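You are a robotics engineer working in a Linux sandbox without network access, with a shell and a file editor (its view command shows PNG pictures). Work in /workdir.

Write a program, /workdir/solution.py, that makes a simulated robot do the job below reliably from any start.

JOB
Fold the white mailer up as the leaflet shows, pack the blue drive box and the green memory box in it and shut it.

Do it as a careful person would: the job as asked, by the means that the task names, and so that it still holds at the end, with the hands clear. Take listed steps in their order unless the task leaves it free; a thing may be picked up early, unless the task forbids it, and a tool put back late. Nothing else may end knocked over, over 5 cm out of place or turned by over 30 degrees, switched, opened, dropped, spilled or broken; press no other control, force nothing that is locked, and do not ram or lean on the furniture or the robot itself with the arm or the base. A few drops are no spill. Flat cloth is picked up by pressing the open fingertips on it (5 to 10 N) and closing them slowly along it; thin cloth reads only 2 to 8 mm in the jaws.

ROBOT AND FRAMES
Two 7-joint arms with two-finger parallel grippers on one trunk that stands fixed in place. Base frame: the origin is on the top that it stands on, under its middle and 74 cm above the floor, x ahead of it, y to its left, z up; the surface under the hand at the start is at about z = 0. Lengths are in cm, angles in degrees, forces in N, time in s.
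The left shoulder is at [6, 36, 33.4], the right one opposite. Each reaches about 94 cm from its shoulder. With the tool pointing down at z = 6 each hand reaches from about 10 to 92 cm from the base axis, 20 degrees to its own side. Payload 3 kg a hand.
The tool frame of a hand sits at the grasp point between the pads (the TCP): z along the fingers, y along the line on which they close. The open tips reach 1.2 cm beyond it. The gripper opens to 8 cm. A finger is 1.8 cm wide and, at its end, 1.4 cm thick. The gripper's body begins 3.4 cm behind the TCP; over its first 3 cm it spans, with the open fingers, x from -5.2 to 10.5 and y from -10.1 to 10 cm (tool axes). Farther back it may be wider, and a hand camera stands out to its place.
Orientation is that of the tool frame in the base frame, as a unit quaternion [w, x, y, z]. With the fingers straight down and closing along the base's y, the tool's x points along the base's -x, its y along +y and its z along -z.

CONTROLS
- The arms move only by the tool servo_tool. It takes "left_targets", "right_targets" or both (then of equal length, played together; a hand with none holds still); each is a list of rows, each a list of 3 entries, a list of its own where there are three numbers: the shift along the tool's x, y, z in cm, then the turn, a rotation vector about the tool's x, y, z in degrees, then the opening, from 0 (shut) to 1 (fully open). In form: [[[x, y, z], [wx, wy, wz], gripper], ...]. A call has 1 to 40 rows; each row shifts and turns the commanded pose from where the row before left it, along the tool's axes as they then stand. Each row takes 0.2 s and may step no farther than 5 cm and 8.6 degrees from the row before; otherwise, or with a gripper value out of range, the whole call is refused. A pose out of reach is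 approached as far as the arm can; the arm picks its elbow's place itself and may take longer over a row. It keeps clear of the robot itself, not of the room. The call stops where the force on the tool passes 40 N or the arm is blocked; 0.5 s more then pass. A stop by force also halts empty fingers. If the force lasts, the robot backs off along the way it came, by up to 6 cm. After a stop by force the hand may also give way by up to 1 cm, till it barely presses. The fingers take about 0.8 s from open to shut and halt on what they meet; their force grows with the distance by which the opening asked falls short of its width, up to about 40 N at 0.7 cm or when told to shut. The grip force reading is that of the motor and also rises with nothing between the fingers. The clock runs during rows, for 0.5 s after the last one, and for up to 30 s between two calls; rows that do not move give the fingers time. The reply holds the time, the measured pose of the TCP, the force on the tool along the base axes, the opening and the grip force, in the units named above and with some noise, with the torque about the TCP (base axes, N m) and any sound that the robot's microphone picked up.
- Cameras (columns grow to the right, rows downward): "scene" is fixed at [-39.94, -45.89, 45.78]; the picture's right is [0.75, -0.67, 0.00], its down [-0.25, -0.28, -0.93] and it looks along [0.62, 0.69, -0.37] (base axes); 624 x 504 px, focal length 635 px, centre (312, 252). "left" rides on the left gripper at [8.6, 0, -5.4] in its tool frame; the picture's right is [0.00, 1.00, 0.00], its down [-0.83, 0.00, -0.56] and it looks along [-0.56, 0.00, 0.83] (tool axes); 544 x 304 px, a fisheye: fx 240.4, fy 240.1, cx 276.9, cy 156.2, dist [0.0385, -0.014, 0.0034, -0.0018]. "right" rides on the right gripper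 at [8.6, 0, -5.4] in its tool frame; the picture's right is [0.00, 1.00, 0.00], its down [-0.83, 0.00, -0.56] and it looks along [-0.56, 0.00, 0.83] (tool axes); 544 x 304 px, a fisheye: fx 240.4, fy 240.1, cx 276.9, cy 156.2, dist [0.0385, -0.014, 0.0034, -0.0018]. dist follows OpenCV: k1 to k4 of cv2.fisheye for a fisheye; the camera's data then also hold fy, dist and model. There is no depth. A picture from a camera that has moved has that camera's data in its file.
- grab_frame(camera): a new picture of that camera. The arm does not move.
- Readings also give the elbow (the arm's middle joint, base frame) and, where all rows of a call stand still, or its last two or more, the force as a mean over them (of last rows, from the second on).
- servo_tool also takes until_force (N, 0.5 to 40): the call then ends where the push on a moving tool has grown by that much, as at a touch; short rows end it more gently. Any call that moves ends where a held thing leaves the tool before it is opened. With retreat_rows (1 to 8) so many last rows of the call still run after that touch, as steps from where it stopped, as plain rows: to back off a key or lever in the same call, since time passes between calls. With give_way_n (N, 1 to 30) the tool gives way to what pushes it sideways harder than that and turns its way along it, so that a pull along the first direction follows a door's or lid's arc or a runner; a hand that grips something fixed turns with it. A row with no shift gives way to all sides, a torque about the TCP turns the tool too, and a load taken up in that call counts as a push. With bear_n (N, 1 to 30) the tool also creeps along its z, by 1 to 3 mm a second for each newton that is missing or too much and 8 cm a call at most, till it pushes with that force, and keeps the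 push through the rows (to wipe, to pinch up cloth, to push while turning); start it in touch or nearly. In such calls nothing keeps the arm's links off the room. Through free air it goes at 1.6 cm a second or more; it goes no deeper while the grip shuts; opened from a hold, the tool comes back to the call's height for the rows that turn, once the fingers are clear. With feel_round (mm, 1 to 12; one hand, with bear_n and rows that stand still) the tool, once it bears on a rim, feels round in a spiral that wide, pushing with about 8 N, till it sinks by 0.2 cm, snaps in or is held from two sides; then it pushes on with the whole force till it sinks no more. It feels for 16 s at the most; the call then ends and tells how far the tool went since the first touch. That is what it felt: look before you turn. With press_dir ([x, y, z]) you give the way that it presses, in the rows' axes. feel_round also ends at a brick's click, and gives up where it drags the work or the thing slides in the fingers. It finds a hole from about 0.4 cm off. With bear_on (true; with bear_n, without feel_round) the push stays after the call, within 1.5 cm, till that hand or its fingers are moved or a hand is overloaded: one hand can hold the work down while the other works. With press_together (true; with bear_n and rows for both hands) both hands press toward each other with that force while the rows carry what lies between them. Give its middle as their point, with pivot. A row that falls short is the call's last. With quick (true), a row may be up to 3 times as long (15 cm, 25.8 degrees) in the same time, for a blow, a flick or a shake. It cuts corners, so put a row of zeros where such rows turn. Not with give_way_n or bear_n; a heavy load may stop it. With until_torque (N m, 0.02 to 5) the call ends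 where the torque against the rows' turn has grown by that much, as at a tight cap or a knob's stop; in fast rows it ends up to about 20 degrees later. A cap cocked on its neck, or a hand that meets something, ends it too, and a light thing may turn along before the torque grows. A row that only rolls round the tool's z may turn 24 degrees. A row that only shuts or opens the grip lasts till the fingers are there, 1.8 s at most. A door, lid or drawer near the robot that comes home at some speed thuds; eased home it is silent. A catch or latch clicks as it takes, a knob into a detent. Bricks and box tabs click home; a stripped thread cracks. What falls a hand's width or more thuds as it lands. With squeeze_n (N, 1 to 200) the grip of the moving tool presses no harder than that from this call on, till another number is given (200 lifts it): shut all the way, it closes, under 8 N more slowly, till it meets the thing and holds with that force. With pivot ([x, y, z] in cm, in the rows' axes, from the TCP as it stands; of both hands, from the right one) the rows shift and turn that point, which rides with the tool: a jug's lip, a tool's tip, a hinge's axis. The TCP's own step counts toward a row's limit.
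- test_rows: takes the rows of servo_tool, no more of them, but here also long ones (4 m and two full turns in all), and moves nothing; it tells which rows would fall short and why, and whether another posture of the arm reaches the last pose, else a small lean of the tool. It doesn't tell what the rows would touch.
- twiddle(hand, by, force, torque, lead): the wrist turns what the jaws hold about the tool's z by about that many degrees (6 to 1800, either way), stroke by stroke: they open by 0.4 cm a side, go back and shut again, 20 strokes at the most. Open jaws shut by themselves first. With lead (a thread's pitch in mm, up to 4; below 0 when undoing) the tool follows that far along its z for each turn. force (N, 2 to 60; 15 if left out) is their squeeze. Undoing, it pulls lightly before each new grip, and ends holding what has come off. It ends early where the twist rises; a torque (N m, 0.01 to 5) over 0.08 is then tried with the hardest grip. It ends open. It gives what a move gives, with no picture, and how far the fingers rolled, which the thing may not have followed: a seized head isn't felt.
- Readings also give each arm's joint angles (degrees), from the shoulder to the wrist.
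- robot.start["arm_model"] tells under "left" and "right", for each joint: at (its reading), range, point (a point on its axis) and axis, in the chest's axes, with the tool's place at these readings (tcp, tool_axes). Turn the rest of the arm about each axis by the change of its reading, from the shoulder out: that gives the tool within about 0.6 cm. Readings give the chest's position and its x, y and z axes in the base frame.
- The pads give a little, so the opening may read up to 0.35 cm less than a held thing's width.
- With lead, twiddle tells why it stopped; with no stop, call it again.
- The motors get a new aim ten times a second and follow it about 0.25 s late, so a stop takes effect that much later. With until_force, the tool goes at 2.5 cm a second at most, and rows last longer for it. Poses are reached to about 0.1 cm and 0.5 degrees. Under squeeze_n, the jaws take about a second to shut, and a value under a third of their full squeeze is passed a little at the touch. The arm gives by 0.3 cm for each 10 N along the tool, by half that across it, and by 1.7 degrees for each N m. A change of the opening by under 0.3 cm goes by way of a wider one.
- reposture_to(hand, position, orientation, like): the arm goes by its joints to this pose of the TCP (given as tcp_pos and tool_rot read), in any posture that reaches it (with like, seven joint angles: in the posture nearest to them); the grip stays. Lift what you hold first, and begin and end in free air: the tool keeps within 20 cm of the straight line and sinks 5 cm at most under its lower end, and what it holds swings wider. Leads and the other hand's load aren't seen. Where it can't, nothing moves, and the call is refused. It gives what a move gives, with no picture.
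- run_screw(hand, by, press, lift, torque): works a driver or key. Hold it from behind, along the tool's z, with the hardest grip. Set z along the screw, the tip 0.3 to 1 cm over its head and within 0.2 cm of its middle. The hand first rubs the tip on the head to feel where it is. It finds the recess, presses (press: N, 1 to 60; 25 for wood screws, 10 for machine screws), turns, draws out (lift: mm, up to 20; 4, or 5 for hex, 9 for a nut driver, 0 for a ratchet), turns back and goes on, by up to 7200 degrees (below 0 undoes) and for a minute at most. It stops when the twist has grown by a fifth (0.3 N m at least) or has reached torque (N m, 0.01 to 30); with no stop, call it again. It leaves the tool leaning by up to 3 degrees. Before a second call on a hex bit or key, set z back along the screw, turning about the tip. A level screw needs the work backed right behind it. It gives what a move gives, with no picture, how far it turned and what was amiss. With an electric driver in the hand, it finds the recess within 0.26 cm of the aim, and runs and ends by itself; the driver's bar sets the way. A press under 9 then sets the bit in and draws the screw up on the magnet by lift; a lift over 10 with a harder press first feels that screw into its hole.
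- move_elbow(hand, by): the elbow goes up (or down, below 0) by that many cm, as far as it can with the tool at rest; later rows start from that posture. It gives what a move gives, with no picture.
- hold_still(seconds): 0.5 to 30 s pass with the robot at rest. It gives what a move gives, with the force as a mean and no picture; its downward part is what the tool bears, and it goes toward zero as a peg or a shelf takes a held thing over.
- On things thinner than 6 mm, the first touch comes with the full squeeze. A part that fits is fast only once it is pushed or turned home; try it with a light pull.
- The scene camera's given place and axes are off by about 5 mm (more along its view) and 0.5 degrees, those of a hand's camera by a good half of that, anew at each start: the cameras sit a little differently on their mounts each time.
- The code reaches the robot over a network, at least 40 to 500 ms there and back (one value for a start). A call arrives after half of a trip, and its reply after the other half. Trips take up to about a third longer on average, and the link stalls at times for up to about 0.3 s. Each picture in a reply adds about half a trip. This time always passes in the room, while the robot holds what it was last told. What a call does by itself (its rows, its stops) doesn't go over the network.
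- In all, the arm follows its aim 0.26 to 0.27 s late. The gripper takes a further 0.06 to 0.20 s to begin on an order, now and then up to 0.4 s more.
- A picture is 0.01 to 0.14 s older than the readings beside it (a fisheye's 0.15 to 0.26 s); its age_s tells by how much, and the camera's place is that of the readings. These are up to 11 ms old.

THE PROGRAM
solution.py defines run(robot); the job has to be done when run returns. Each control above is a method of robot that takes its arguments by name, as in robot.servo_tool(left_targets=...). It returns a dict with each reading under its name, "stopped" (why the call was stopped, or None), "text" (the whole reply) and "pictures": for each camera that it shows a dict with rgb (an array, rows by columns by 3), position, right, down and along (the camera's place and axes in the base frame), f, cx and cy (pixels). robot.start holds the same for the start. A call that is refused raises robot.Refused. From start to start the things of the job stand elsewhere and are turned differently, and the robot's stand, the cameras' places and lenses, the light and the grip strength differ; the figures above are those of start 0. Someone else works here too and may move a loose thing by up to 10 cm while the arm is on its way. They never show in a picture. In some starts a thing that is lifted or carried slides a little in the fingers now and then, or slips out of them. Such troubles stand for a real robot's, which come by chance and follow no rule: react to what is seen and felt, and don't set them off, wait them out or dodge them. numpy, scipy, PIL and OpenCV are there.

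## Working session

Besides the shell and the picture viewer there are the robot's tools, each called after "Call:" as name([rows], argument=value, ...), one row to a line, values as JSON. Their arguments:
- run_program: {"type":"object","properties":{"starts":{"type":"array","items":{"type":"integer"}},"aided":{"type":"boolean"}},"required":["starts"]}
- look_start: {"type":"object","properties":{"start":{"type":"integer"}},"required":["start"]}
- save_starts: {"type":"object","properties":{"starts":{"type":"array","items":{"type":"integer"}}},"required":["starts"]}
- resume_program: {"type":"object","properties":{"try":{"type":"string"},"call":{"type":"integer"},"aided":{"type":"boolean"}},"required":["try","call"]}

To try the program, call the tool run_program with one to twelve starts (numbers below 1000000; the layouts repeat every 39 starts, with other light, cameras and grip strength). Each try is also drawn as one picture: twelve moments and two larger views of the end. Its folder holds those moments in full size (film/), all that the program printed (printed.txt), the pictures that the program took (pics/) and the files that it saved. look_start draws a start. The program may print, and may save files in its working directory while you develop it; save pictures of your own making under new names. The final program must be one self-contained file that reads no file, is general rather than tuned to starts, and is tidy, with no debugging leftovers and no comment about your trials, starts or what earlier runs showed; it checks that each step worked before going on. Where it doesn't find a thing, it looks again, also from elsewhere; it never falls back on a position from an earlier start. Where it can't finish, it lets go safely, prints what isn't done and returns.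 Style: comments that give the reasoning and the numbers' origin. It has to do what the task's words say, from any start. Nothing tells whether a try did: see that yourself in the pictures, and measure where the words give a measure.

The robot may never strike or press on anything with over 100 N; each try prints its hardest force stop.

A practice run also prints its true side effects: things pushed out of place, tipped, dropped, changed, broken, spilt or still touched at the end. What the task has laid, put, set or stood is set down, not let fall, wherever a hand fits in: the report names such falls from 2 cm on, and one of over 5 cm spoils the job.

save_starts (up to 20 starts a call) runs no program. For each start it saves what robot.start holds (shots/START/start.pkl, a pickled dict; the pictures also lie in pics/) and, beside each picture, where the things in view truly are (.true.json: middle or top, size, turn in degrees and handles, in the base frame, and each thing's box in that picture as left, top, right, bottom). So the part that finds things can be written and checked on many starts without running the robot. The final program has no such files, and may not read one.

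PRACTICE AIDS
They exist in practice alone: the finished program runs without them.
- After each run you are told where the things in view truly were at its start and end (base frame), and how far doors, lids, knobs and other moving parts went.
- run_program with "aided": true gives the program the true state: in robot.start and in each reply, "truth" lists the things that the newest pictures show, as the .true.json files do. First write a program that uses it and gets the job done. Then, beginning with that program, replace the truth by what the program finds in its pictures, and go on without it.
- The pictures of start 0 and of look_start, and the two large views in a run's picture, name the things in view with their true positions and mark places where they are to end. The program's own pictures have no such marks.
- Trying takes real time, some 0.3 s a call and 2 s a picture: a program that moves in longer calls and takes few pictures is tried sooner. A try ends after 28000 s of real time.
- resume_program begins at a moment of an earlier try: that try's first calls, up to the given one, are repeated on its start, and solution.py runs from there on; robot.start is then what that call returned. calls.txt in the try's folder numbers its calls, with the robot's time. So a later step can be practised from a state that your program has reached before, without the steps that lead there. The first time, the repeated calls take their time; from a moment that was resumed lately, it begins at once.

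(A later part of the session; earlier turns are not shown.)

View /tmp/a.jpg

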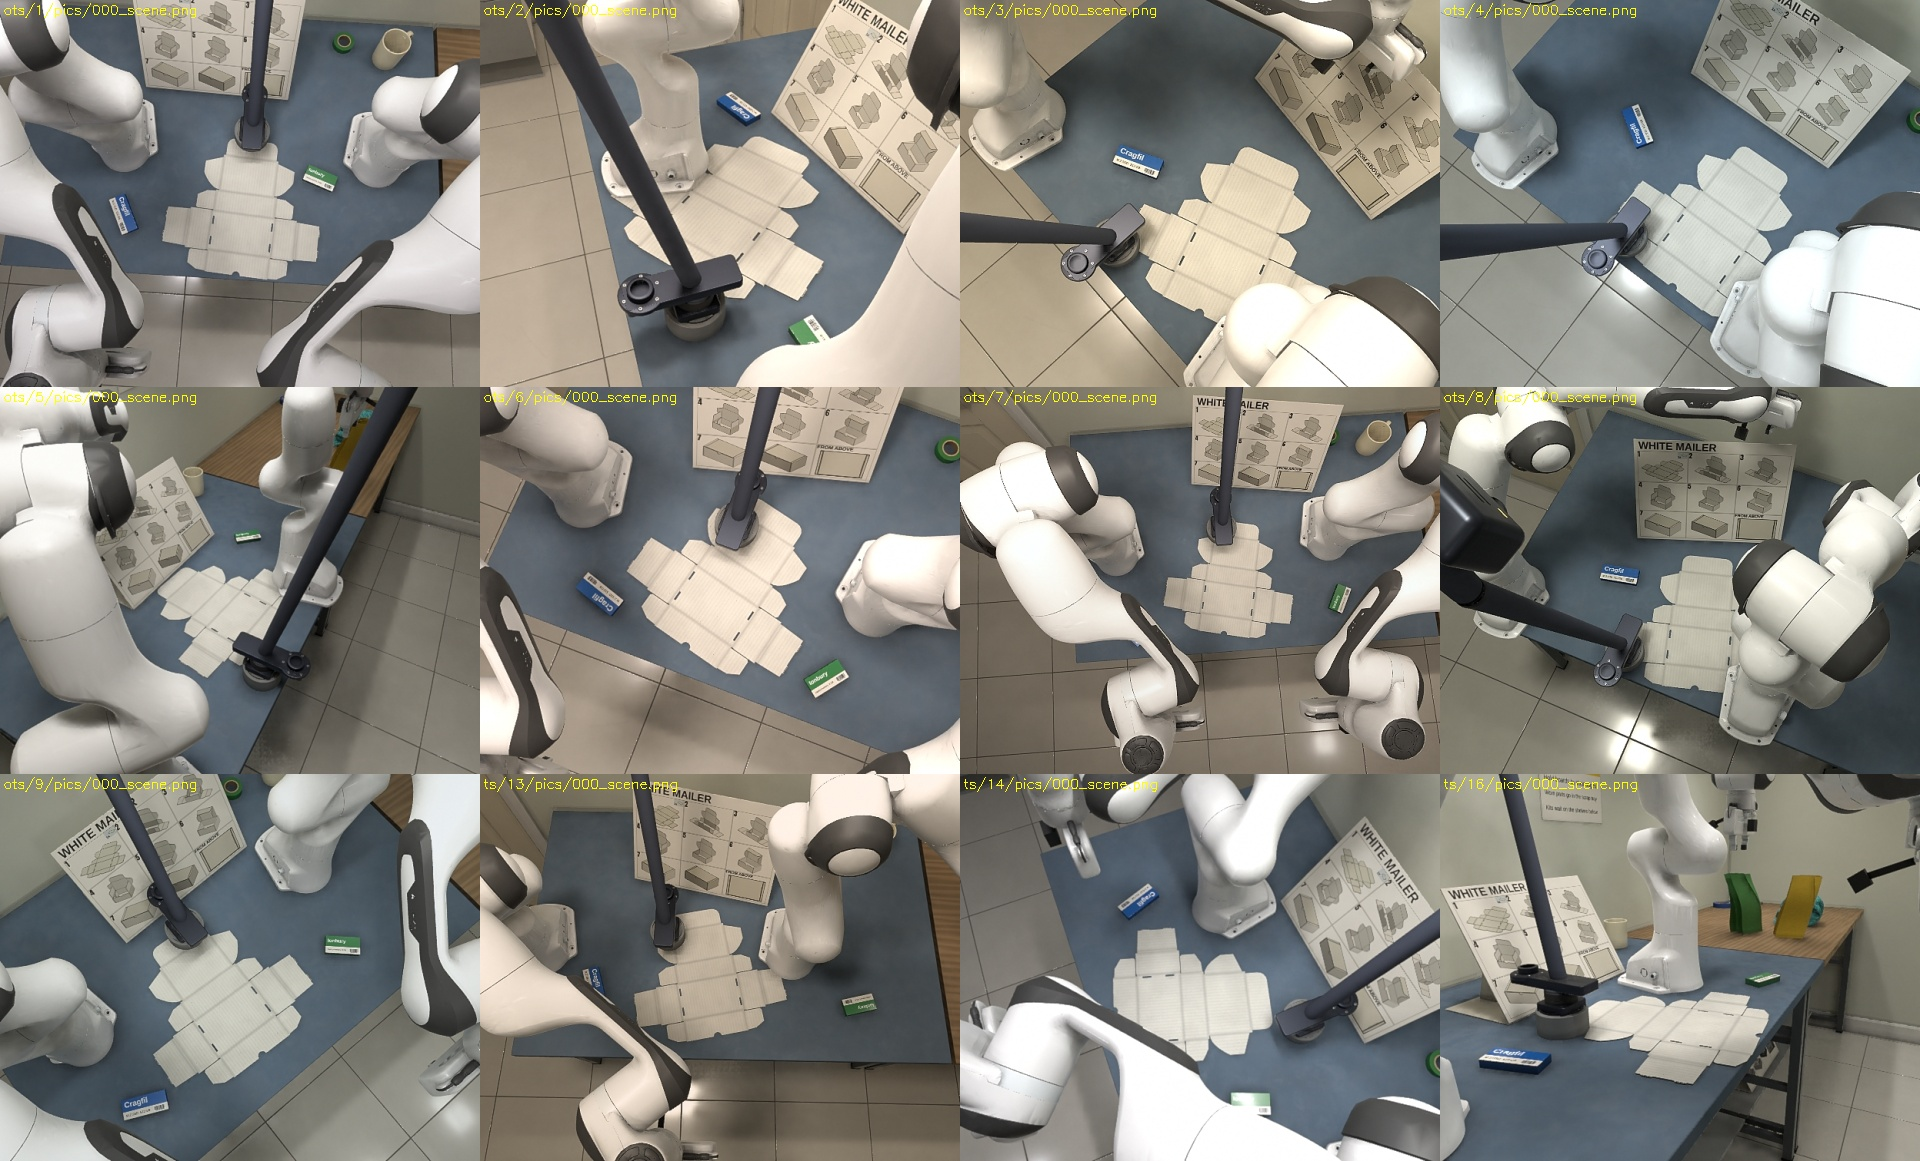

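```bash
cd /workdir; python3 - <<'E'
import json,glob,numpy as np
acc={}
for s in range(40):
    th={}
    for f in glob.glob(f'shots/{s}/pics/*.true.json'):
        for t in json.load(open(f))['things']: th[t['name']]=t
    m=th['white mailer'];c=np.array(m['centre']);a=np.radians(m['yaw'])
    R=np.array([[np.cos(a),np.sin(a),0],[-np.sin(a),np.cos(a),0],[0,0,1]]);c[2]=0
    for n,t in th.items():
        if 'pivot' in t:
            acc.setdefault(n,[]).append((R@(np.array(t['centre'])-c),R@(np.array(t['pivot'])-c),R@np.array(t['axis']),R@(np.array(t['handles'][0])-c) if 'handles' in t else np.zeros(3),t['shut_open']))
    if s==1: print(th['white mailer inside'])
np.set_printoptions(precision=2,suppress=True)
for n,v in sorted(acc.items()):
    print(n,len(v),*[np.mean([x[i] for x in v],0) for i in range(4)],v[0][4])
E
python3 -c "
import cv2
i=cv2.imread('shots/8/pics/000_scene.png');cv2.imwrite('/tmp/a.png',cv2.resize(i[60:210,240:470],None,fx=6,fy=6,interpolation=cv2.INTER_CUBIC))
i=cv2.imread('shots/9/pics/000_scene.png');cv2.imwrite('/tmp/b.png',cv2.resize(i[190:420,180:420],None,fx=4,fy=4,interpolation=cv2.INTER_CUBIC))"
```

```text
{'name': 'white mailer inside', 'top': [28.1, -1.3, 0.3], 'size': [13.2, 8.1], 'yaw': 86.0}
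white mailer back wall 4 [-0.04  8.38  0.2 ] [-0.02  5.41  0.2 ] [1. 0. 0.] [0. 0. 0.] [90.0, 0.0]
white mailer front wall 16 [-0.01 -8.31  0.2 ] [-0.  -5.4  0.2] [-1.  0.  0.] [0. 0. 0.] [90.0, 0.0]
white mailer left back ear 8 [-10.89   8.22   0.2 ] [-8.49  8.44  0.2 ] [-0.  1.  0.] [-12.72   7.83   0.2 ] [90.0, 0.0]
white mailer left front ear 20 [-10.88  -8.19   0.2 ] [-8.51 -8.41  0.2 ] [0. 1. 0.] [-12.7   -7.82   0.2 ] [90.0, 0.0]
white mailer left inner wall 17 [-18.31   0.02   0.2 ] [-15.41   0.02   0.2 ] [0. 1. 0.] [-20.44   0.03   0.2 ] [90.0, 0.0]
white mailer left lid wing 13 [-9.84 16.6   0.2 ] [-7.7  16.39  0.2 ] [0. 1. 0.] [-11.89  17.69   0.2 ] [90.0, 0.0]
white mailer left outer wall 11 [-11.81   0.     0.2 ] [-8.83  0.    0.2 ] [0. 1. 0.] [0. 0. 0.] [90.0, 0.0]
white mailer left wall top 15 [-15.09   0.02   0.2 ] [-14.74   0.02   0.2 ] [0. 1. 0.] [0. 0. 0.] [90.0, 0.0]
white mailer lid 11 [-0.03 16.55  0.2 ] [-0.03 11.3   0.2 ] [1. 0. 0.] [0. 0. 0.] [90.0, 0.0]
white mailer right back ear 12 [10.86  8.22  0.2 ] [8.48 8.43 0.2 ] [ 0. -1.  0.] [12.7   7.83  0.2 ] [90.0, 0.0]
white mailer right front ear 18 [10.85 -8.21  0.2 ] [ 8.48 -8.42  0.2 ] [ 0. -1.  0.] [12.68 -7.83  0.2 ] [90.0, 0.0]
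white mailer right inner wall 15 [18.3   0.01  0.2 ] [15.4   0.01  0.2 ] [ 0. -1.  0.] [20.44  0.02  0.2 ] [90.0, 0.0]
white mailer right lid wing 13 [ 9.86 16.59  0.2 ] [ 7.71 16.37  0.2 ] [-0. -1.  0.] [11.9  17.68  0.2 ] [90.0, 0.0]
white mailer right outer wall 14 [11.81  0.    0.2 ] [ 8.84 -0.    0.2 ] [-0. -1.  0.] [0. 0. 0.] [90.0, 0.0]
white mailer right wall top 15 [15.07  0.02  0.2 ] [14.72  0.03  0.2 ] [ 0. -1.  0.] [0. 0. 0.] [90.0, 0.0]
white mailer tuck flap 16 [ 0.02 24.34  0.2 ] [ 0.02 21.75  0.2 ] [ 1. -0.  0.] [ 0.02 26.18  0.2 ] [90.0, 0.0]
```

View /tmp/a.png

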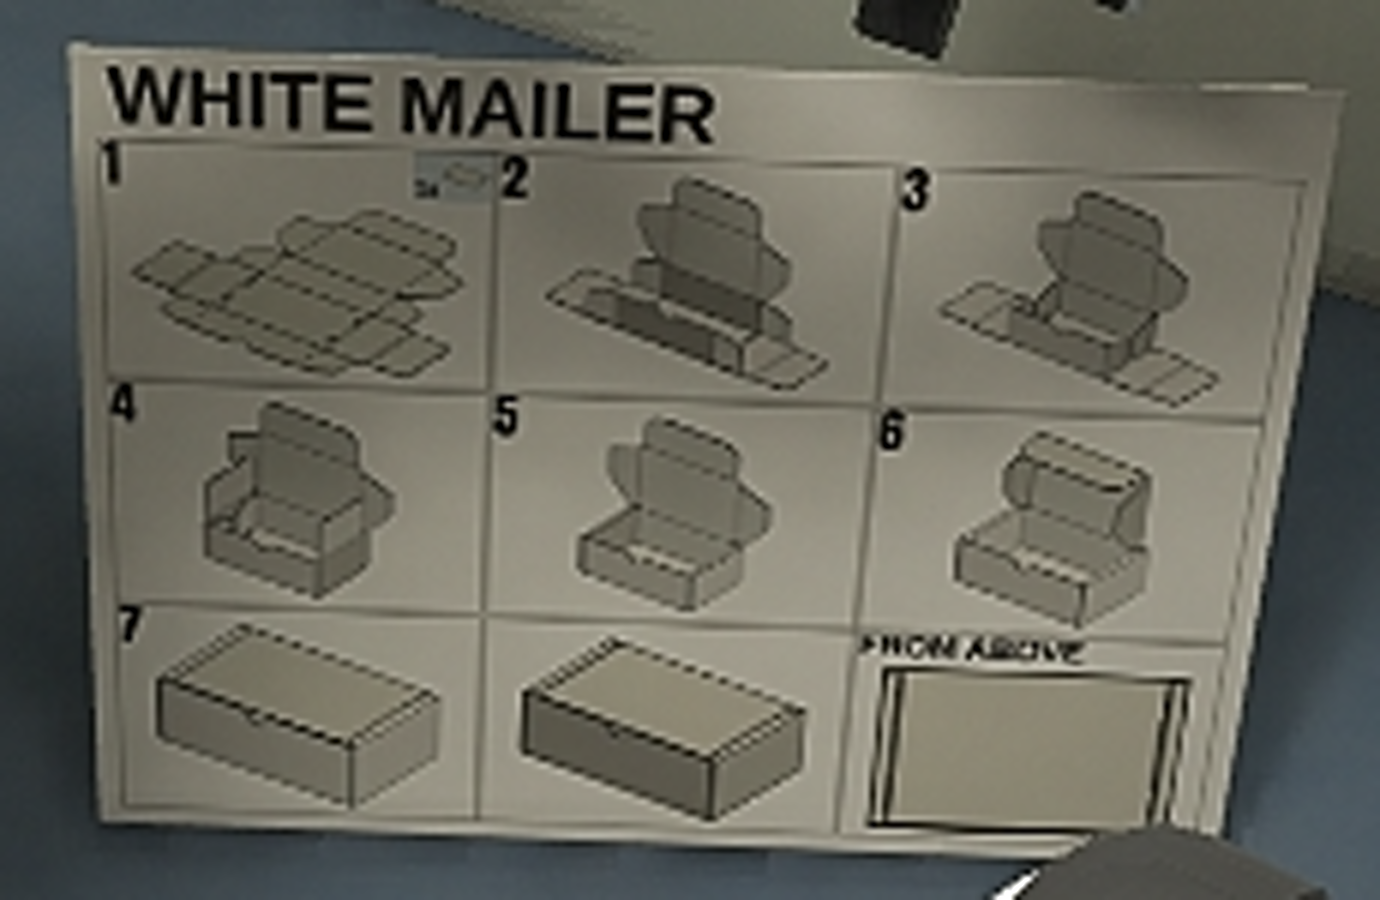

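```bash
cd /workdir; which gcc g++ cc clang; python3 -c "
import pkgutil;print([m.name for m in pkgutil.iter_modules() if 'site-packages' in str(m.module_finder)])"
cat > solution.py <<'E'
import numpy as np, os, time, inspect
from scipy.spatial.transform import Rotation as Rot
def rot(q): return Rot.from_quat([q[1],q[2],q[3],q[0]])
def rows_to(p0,R0,p1,R1,g,n=None):
    d=(R0.inv()*R1).as_rotvec(degrees=True)
    n=n or int(max(1,np.ceil(np.linalg.norm(p1-p0)/4),np.ceil(np.linalg.norm(d)/8)))
    rows=[];R=R0
    for i in range(n):
        rows.append([list(R.inv().apply((p1-p0)/n)),list(d/n),g]);R=R*Rot.from_rotvec(d/n,degrees=True)
    return rows
def run(robot):
    print(os.getcwd())
    r=robot.start
    print([t['name'] for t in r['truth']])
    def go(h,p,R,g=1):
        nonlocal r
        t=time.time()
        r=robot.servo_tool(**{h+'_targets':rows_to(np.array(r[h+'_tcp_pos']),rot(r[h+'_tool_rot']),np.array(p,float),R,g)})
        print(time.time()-t,list(r['pictures']),len(r['truth']));print(r['text'])
    D=rot([0,0,1,0])
    def pic(c):
        t=time.time();q=robot.grab_frame(camera=c);print('pic',time.time()-t,list(q.keys()),len(q['truth']))
    go('right',[35,-30,15],D,0)
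    go('left',[28,-1,22],Rot.from_euler('y',30,degrees=True)*D)
    pic('left');pic('scene')
    go('left',[35,8,15],Rot.from_euler('z',-90,degrees=True)*Rot.from_euler('y',-30,degrees=True)*D)
    go('right',[35,-12,15],D,0)
    pic('left');pic('scene');pic('right')
    go('right',[35,-8,15],Rot.from_euler('z',90,degrees=True)*D,0.5)
    pic('left');pic('scene');pic('right')
E
```

```text
['OpenGL', 'PIL', 'absl', 'etils', 'fsspec', 'glfw', 'importlib_resources', 'mujoco', 'numpy', 'scipy', 'typing_extensions', 'zipp']which: no gcc in (/usr/local/sbin:/usr/local/bin:/usr/sbin:/usr/bin:/sbin:/bin)
which: no g++ in (/usr/local/sbin:/usr/local/bin:/usr/sbin:/usr/bin:/sbin:/bin)
which: no cc in (/usr/local/sbin:/usr/local/bin:/usr/sbin:/usr/bin:/sbin:/bin)
which: no clang in (/usr/local/sbin:/usr/local/bin:/usr/sbin:/usr/bin:/sbin:/bin)
```

Call:
run_program(starts=[1], aided=true)

```text
start 1: the program ran to its end; ended at 14 s after 13 calls; force stops 0; side effects: none; picture: runs/003_start1/film.png
truly, at the start (base frame, cm): white mailer middle [28.5, -1.3, 0.2], turned 86.0 degrees; blue drive box middle [25.2, -33.9, 0.8], turned 27.0 degrees; white mailer inside top [28.1, -1.3, 0.3], turned 86.0 degrees; green memory box middle [11.7, 19.9, 0.8], turned 70.0 degrees; white mailer left front ear middle [36.0, -12.7, 0.2], turned to -0.0 degrees (shut 90.0, open 0.0); white mailer left inner wall middle [27.2, -19.6, 0.2], turned to 0.0 degrees (shut 90.0, open 0.0); white mailer right front ear middle [37.5, 8.9, 0.2], turned to -0.0 degrees (shut 90.0, open 0.0); white mailer left wall top middle [27.5, -16.4, 0.2], turned to 0.0 degrees (shut 90.0, open 0.0); white mailer left outer wall middle [27.7, -13.1, 0.2], turned to -0.0 degrees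 (shut 90.0, open 0.0); white mailer front wall middle [36.8, -1.9, 0.2], turned to 0.0 degrees (shut 90.0, open 0.0); white mailer right wall top middle [29.6, 13.7, 0.2], turned to 0.0 degrees (shut 90.0, open 0.0); white mailer right outer wall middle [29.4, 10.4, 0.2], turned to -0.0 degrees (shut 90.0, open 0.0); white mailer right inner wall middle [29.8, 16.9, 0.2], turned to 0.0 degrees (shut 90.0, open 0.0)
truly, at the end (base frame, cm): white mailer middle [28.5, -1.3, 0.2], turned 86.0 degrees; blue drive box middle [25.2, -33.9, 0.8], turned 27.0 degrees; white mailer inside top [28.1, -1.3, 0.3], turned 86.0 degrees; green memory box middle [11.7, 19.9, 0.8], turned 70.0 degrees; white mailer right front ear middle [37.5, 8.9, 0.2], turned to -0.0 degrees (shut 90.0, open 0.0); white mailer left front ear middle [36.0, -12.7, 0.2], turned to -0.0 degrees (shut 90.0, open 0.0); white mailer right outer wall middle [29.4, 10.4, 0.2], turned to -0.0 degrees (shut 90.0, open 0.0); white mailer front wall middle [36.8, -1.9, 0.2], turned to 0.0 degrees (shut 90.0, open 0.0); white mailer right wall top middle [29.6, 13.7, 0.2], turned to 0.0 degrees (shut 90.0, open 0.0); white mailer left outer wall middle [27.7, -13.1, 0.2], turned to -0.0 degrees (shut 90.0, open 0.0); white mailer right inner wall middle [29.8, 16.9, 0.2], turned to 0.0 degrees (shut 90.0, open 0.0); white mailer left wall top middle [27.5, -16.4, 0.2], turned to 0.0 degrees (shut 90.0, open 0.0); white mailer left inner wall middle [27.2, -19.6, 0.2], turned to 0.0 degrees (shut 90.0, open 0.0); white mailer right back ear middle [21.1, 10.1, 0.2], turned to 0.0 degrees (shut 90.0, open 0.0); white mailer left back ear middle [19.6, -11.6, 0.2], turned to 0.0 degrees (shut 90.0, open 0.0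); white mailer back wall middle [20.2, -0.7, 0.2], turned to -0.0 degrees (shut 90.0, open 0.0)
truly, parts that move: white mailer left front ear turns from 90 (shut) to 0 (open) degrees: -0 at the start, -0 to -0 on the way, -0 at the end; white mailer left inner wall turns from 90 (shut) to 0 (open) degrees: 0 at the start, 0 to 0 on the way, 0 at the end; white mailer right front ear turns from 90 (shut) to 0 (open) degrees: -0 at the start, -0 to -0 on the way, -0 at the end; white mailer left wall top turns from 90 (shut) to 0 (open) degrees: 0 at the start, 0 to 0 on the way, 0 at the end; white mailer left outer wall turns from 90 (shut) to 0 (open) degrees: -0 at the start, -0 to -0 on the way, -0 at the end; white mailer front wall turns from 90 (shut) to 0 (open) degrees: 0 at the start, 0 to 0 on the way, 0 at the end; white mailer right wall top turns from 90 (shut) to 0 (open) degrees: 0 at the start, 0 to 0 on the way, 0 at the end; white mailer right outer wall turns from 90 (shut) to 0 (open) degrees: -0 at the start, -0 to -0 on the way, -0 at the end
 -30.14, 14.97]
right_tool_rot: [0.0, 0.001, 1.0, 0.0]
right_contact_force: [-0.6, 0.2, 0.1]
right_wrist_torque: [0.02, 0.01, -0.03]
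right_grip_width: 0.01
right_grip_force: 20.5
right_joint angles: [-10.3, -24.3, 29.1, 173.7, 23.7, 30.0, -4.2]
right_elbow: [0.51, -30.99, 65.5]
left joints allow a turn about the tool's z of: [90.0, -230.0]
chest position: [-0.0, 0.0, 33.4]
chest axes: [[1.0, 0.0, 0.0], [0.0, 1.0, 0.0], [0.0, 0.0, 1.0]]
0.4355480670928955 [] 16
time: 10.5
left_tcp_pos: [35.05, 8.04, 15.06]
left_tool_rot: [0.183, 0.684, 0.682, -0.182]
left_contact_force: [0.0, 0.3, -0.5]
left_wrist_torque: [0.01, 0.05, -0.02]
left_grip_width: 8.01
left_grip_force: 0.1
left_joint angles: [43.4, -5.2, 1.5, 158.4, 78.0, 21.3, -118.2]
left_elbow: [9.76, 32.17, 65.66]
right_tcp_pos: [34.81, -11.81, 15.05]
right_tool_rot: [0.0, 0.001, 1.0, -0.002]
right_contact_force: [-0.3, 1.0, 0.4]
right_wrist_torque: [-0.02, -0.01, -0.01]
right_grip_width: 0.01
right_grip_force: 19.8
right_joint angles: [-5.7, -12.0, 49.6, 159.8, 18.5, 29.5, 27.2]
right_elbow: [5.28, -29.71, 65.46]
right joints allow a turn about the tool's z of: [120.0, -240.0]
chest position: [-0.0, 0.0, 33.4]
chest axes: [[1.0, 0.0, 0.0], [0.0, 1.0, 0.0], [0.0, 0.0, 1.0]]
pic 1.0549817085266113 ['stopped', 'text', 'taken', 'truth', 'pictures'] 16
pic 0.35970473289489746 ['stopped', 'text', 'taken', 'truth', 'pictures'] 16
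pic 0.40872955322265625 ['stopped', 'text', 'taken', 'truth', 'pictures'] 16
0.7556393146514893 [] 16
time: 13.8
left_tcp_pos: [35.05, 8.04, 15.05]
left_tool_rot: [0.183, 0.684, 0.682, -0.182]
left_contact_force: [-0.2, 0.2, -0.6]
left_wrist_torque: [-0.04, 0.01, 0.03]
left_grip_width: 8.01
left_grip_force: 0.0
left_joint angles: [43.4, -5.2, 1.5, 158.4, 78.0, 21.3, -118.2]
left_elbow: [9.76, 32.17, 65.66]
right_tcp_pos: [35.06, -8.05, 14.99]
right_tool_rot: [-0.001, 0.709, -0.705, 0.0]
right_contact_force: [0.2, -0.9, 0.8]
right_wrist_torque: [0.02, 0.04, -0.03]
right_grip_width: 4.03
right_grip_force: 0.0
right_joint angles: [5.5, -5.3, 39.6, 155.6, 7.1, 28.5, -51.5]
right_elbow: [9.05, -30.37, 65.25]
right joints allow a turn about the tool's z of: [200.0, -160.0]
chest position: [-0.0, 0.0, 33.4]
chest axes: [[1.0, 0.0, 0.0], [0.0, 1.0, 0.0], [0.0, 0.0, 1.0]]
pic 0.45361804962158203 ['stopped', 'text', 'taken', 'truth', 'pictures'] 16
pic 0.34827351570129395 ['stopped', 'text', 'taken', 'truth', 'pictures'] 16
pic 0.6428868770599365 ['stopped', 'text', 'taken', 'truth', 'pictures'] 16
```

View /workdir/runs/003_start1/film.png

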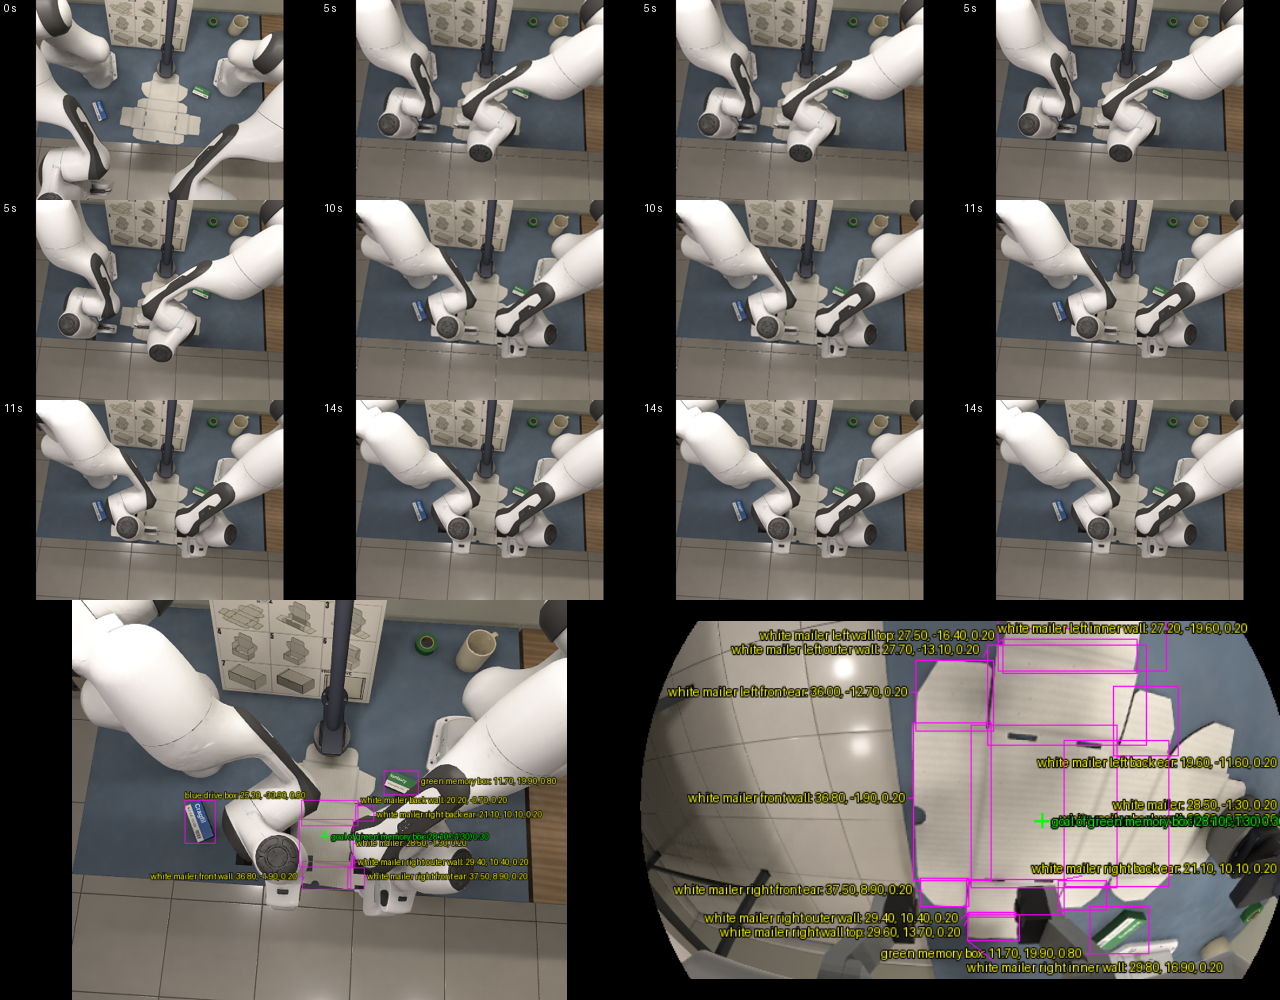

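View /tmp/a.jpg

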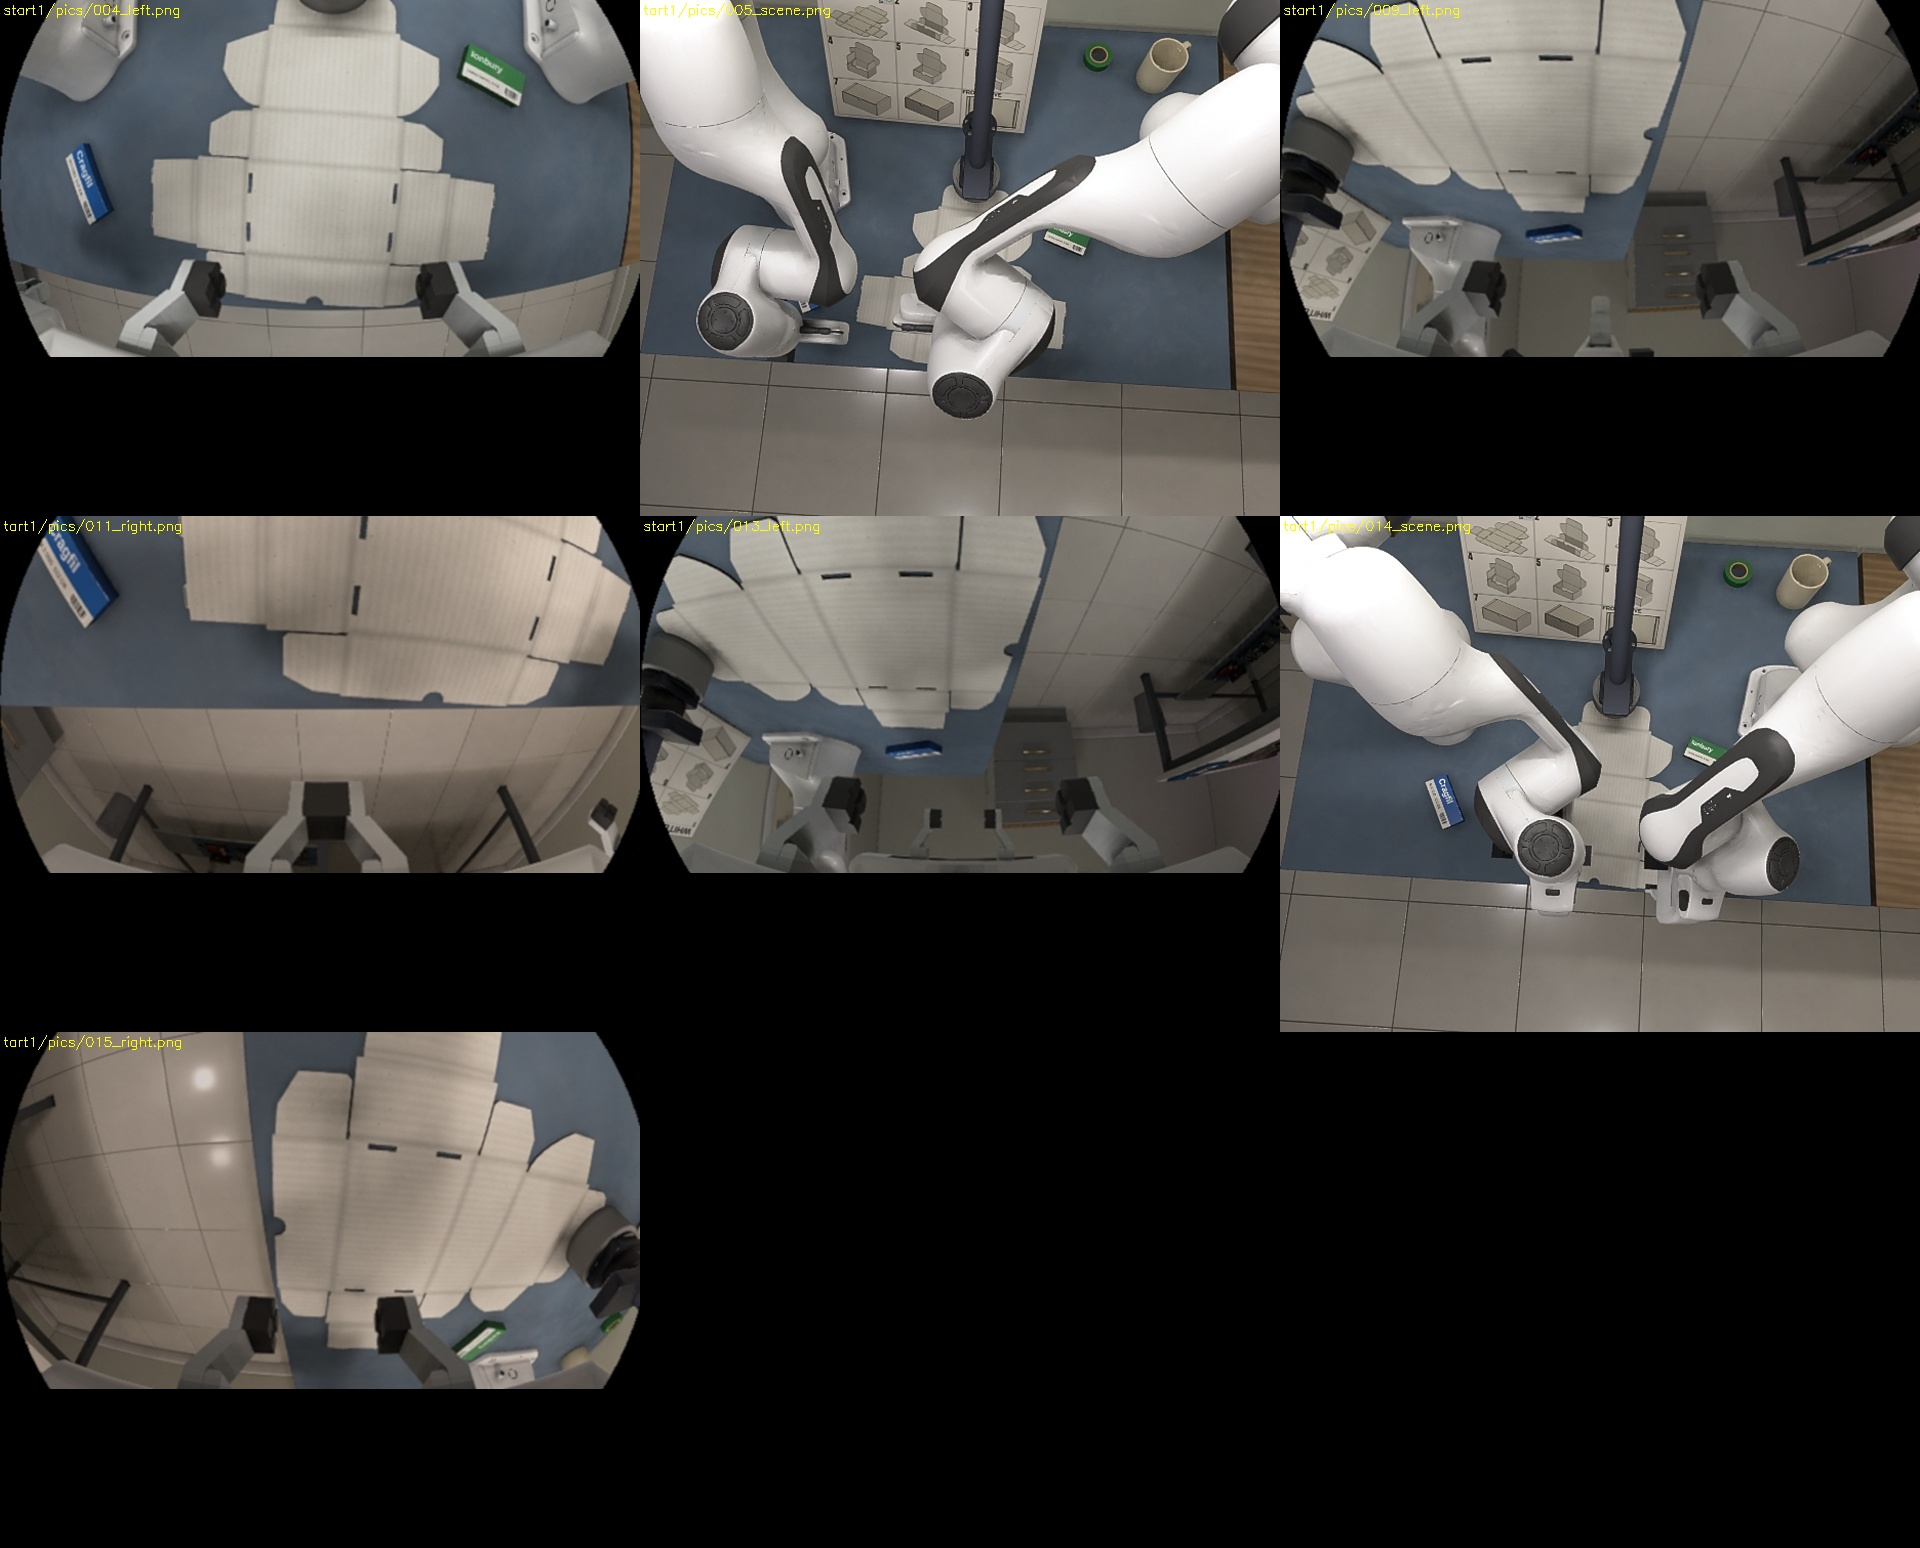

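```bash
cd /workdir; cat > cam.py <<'E'
import numpy as np, cv2, json
def load(path):
    p=json.load(open(path.replace('.png','.json')))
    p={k:(np.array(v) if isinstance(v,list) else v) for k,v in p.items()}
    p['rgb']=cv2.imread(path)[:,:,::-1].copy();return p
def project(p,X):
    d=np.asarray(X,float)-p['position']
    x,y,z=d@p['right'],d@p['down'],d@p['along']
    if 'dist' in p:
        r=np.hypot(x,y)+1e-9;t=np.arctan2(r,z);k=p['dist']
        td=t*(1+k[0]*t**2+k[1]*t**4+k[2]*t**6+k[3]*t**8)
        td=np.where(t>1.4,9,td)
        return np.stack([p['cx']+p['f']*td*x/r,p['cy']+p['fy']*td*y/r],-1)
    return np.stack([p['cx']+p['f']*x/z,p['cy']+p['f']*y/z],-1)
def ortho(p,c,yaw,xr,yr,s,z=0.3):
    xs=np.arange(xr[0],xr[1],1/s);ys=np.arange(yr[1],yr[0],-1/s)
    X,Y=np.meshgrid(xs,ys);a=np.radians(yaw)
    P=np.stack([c[0]+X*np.cos(a)-Y*np.sin(a),c[1]+X*np.sin(a)+Y*np.cos(a),X*0+z],-1)
    uv=project(p,P).astype(np.float32)
    return cv2.remap(p['rgb'],uv[...,0],uv[...,1],cv2.INTER_CUBIC)
E
python3 - <<'E'
from cam import *
p=load('runs/003_start1/pics/004_left.png')
s=28
o=ortho(p,[28.5,-1.3],86,(-23,23),(-13,29),s)[:,:,::-1].copy()
for x in range(-22,23,2):
    for y in range(-12,29,2):
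        cv2.circle(o,((x+23)*s,(29-y)*s),1,(0,0,255),-1)
    cv2.putText(o,str(x),((x+23)*s-8,12),0,.4,(0,255,255))
for y in range(-12,29,2): cv2.putText(o,str(y),(0,(29-y)*s+4),0,.4,(0,255,255))
cv2.imwrite('/tmp/a.png',o)
E
```

```text
(no output)
```

View /tmp/a.png

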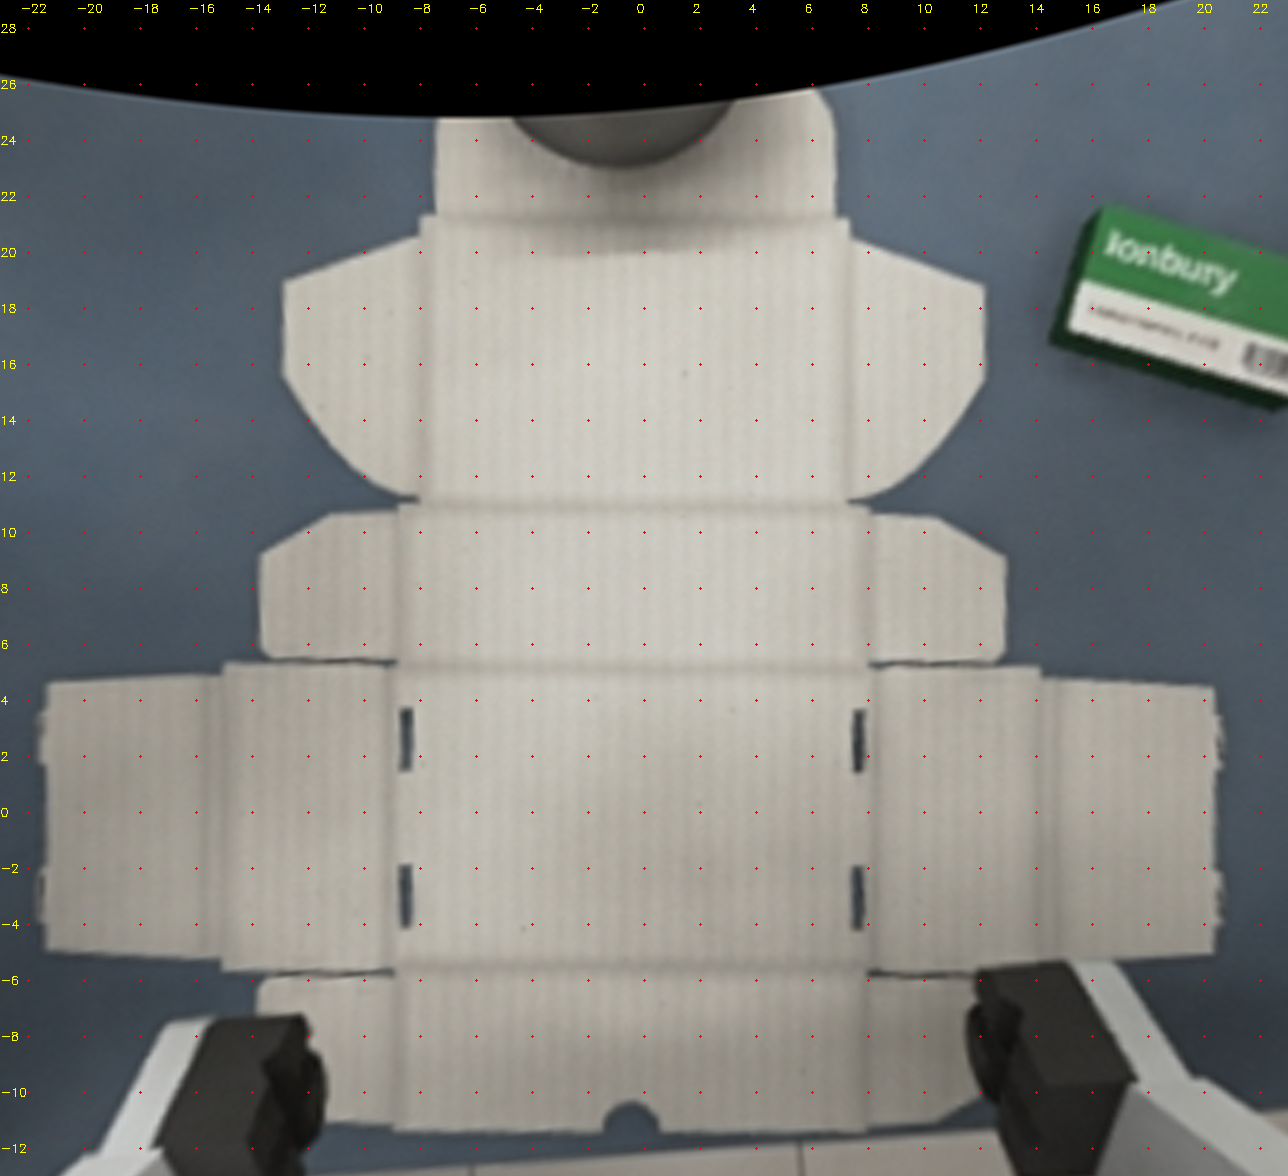

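```bash
cd /workdir; cat > dev.py <<'E'
import numpy as np, time
from scipy.spatial.transform import Rotation as Rot
np.set_printoptions(precision=2,suppress=True,linewidth=200)
A=lambda *a: np.array(a,float)
def quat(q): return Rot.from_quat([q[1],q[2],q[3],q[0]])
DOWN=quat([0,0,1,0])
def rz(a): return Rot.from_euler('z',a,degrees=True)
def rx(a): return Rot.from_euler('x',a,degrees=True)
def ry(a): return Rot.from_euler('y',a,degrees=True)
SH={'back wall':'B','front wall':'F','left back ear':'lbe','left front ear':'lfe','right back ear':'rbe','right front ear':'rfe','left inner wall':'li','right inner wall':'ri','left outer wall':'lo','right outer wall':'ro','left wall top':'lt','right wall top':'rt','lid':'lid','tuck flap':'tuck','left lid wing':'lw','right lid wing':'rw'}
class Dev:
    def __init__(s,robot):
        s.robot=robot;s.r=robot.start
        if 'left_tcp_pos' not in s.r: s.r=robot.hold_still(seconds=0.5)
        s.cmd={};s.g={}
        for h in('left','right'):
            s.sync(h);s.g[h]=min(1,max(0,s.r[h+'_grip_width']/8))
        s.setM()
    def truth(s): return {t['name']:t for t in s.r.get('truth',[])}
    def setM(s):
        m=s.truth().get('white mailer')
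        if m: s.c=A(m['centre'][0],m['centre'][1],0);s.RM=rz(m['yaw']);s.yaw=m['yaw']
    def meas(s,h): return np.array(s.r[h+'_tcp_pos']),quat(s.r[h+'_tool_rot'])
    def sync(s,h): s.cmd[h]=s.meas(h)
    def W(s,p,R,g=None,tip=(0,0,0)):
        Rw=s.RM*R
        return (s.c+s.RM.apply(np.array(p,float))-Rw.apply(np.array(tip,float)),Rw,g)
    def move(s,left=None,right=None,step=4,turn=8,**kw):
        w={h:(v if isinstance(v,list) else [v]) for h,v in(('left',left),('right',right)) if v is not None}
        rows={h:[] for h in w};poses={h:[] for h in w};cur={h:(*s.cmd[h],s.g[h]) for h in w}
        for k in range(max(map(len,w.values()))):
            t={h:w[h][min(k,len(w[h])-1)] for h in w}
            n=int(max(max(1,np.ceil(np.linalg.norm(t[h][0]-cur[h][0])/step),np.ceil(np.degrees((cur[h][1].inv()*t[h][1]).magnitude())/turn)) for h in w))
            for h in w:
                p,R,g=cur[h];g=g if t[h][2] is None else t[h][2]
                d=(R.inv()*t[h][1]).as_rotvec(degrees=True)/n;dp=(t[h][0]-p)/n
                for i in range(n):
                    rows[h].append([R.inv().apply(dp).tolist(),d.tolist(),float(g)]);R=R*Rot.from_rotvec(d,degrees=True);p=p+dp;poses[h].append((p,R))
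                cur[h]=(p,R,g)
        N=len(next(iter(rows.values())))
        for a in range(0,N,40):
            s.r=s.robot.servo_tool(**{h+'_targets':rows[h][a:a+40] for h in w},**kw)
            b=min(N,a+40)-1
            for h in w: s.cmd[h]=poses[h][b];s.g[h]=rows[h][b][2]
            s.extra()
            if s.r['stopped']:
                for h in w: s.sync(h)
                return False
        return True
    def extra(s):
        for l in s.r['text'].split('\n'):
            if not l.startswith(('time','left_','right_','chest','left joints allow','right joints allow')): print('   >>',l)
    def still(s,t=0.5): s.r=s.robot.hold_still(seconds=t);s.extra()
    def pic(s,c):
        q=s.robot.grab_frame(camera=c)
        if 'truth' in q: s.r['truth']=q['truth']
        return q['pictures'][c]
    def show(s,tag,hands=('left','right')):
        o=f'{tag} t={s.r["time"]}'
        for h in hands:
            p,R=s.meas(h);I=s.RM.inv()
            o+=f' {h[0]}:{I.apply(p-s.c)} e{I.apply(p-s.cmd[h][0])} {np.degrees((R.inv()*s.cmd[h][1]).magnitude()):.1f} F{I.apply(s.r[h+"_contact_force"]).round(1)} w{s.r[h+"_grip_width"]}'
        T=s.truth();m=T.get('white mailer')
        if m: o+=f' |M{s.RM.inv().apply(np.array(m["centre"])-s.c).round(1)} {m["yaw"]-s.yaw:.0f} {m["tilt"]}'
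        o+=' '+' '.join(f'{SH[n[13:]]}={t["now"]:.0f}' for n,t in sorted(T.items()) if 'now' in t and abs(t['now'])>0.6)
        print(o)
E
cat > solution.py <<'E'
import sys; sys.path.insert(0,'/workdir')
from dev import *
def run(robot):
    d=Dev(robot)
    TIP=(0,0,1.2)
    # right hand (M left side) holds the base, leaning to M -x
    Rh=ry(-35)*DOWN
    d.move(right=d.W([-5,1,12],Rh,0,TIP));d.show('a')
    d.move(right=d.W([-5,1,2],Rh,0,TIP));d.show('a')
    d.move(right=d.W([-5,1,-1],Rh,0,TIP),step=.2,until_force=5);d.show('touch')
    d.still(1);d.show('still')
    p,R=d.cmd['right'];d.move(right=(p-A(0,0,.3),R,0));d.show('press')
    d.move(right=(*d.cmd['right'],0));d.show('zero')
    d.move(right=(*d.cmd['right'],0));d.show('zero')
    # left hand lifts the right front ear
    Rl=rz(180)*DOWN
    C=(-.88,0,1.2)
    d.move(left=d.W([15,-8,10],Rl,0,C));d.show('b')
    d.move(left=d.W([14,-8,1],Rl,0,C));d.show('b')
    d.move(left=d.W([14,-8,-.5],Rl,0,C),step=.1,until_force=3);d.show('table')
    d.move(left=d.W([14,-8,.08],Rl,0,C));d.pic('left');d.show('b')
    for x in(13.4,13.2,13.1):
        d.move(left=d.W([x,-8,.08],Rl,0,C),step=.2);d.still(1);d.show('edge')
    for a in (10,20,30,45,60):
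        d.move(left=d.W([8.5+4.6*np.cos(np.radians(a)),-8,.08+4.6*np.sin(np.radians(a))],Rl,0,C),step=.3);d.still(1);d.show(f'arc{a}')
    d.pic('left')
    d.move(left=d.W([15,-8,3],Rl,0,C));d.show('off');d.still(5);d.pic('left');d.show('off')
E
```

```text
(no output)
```

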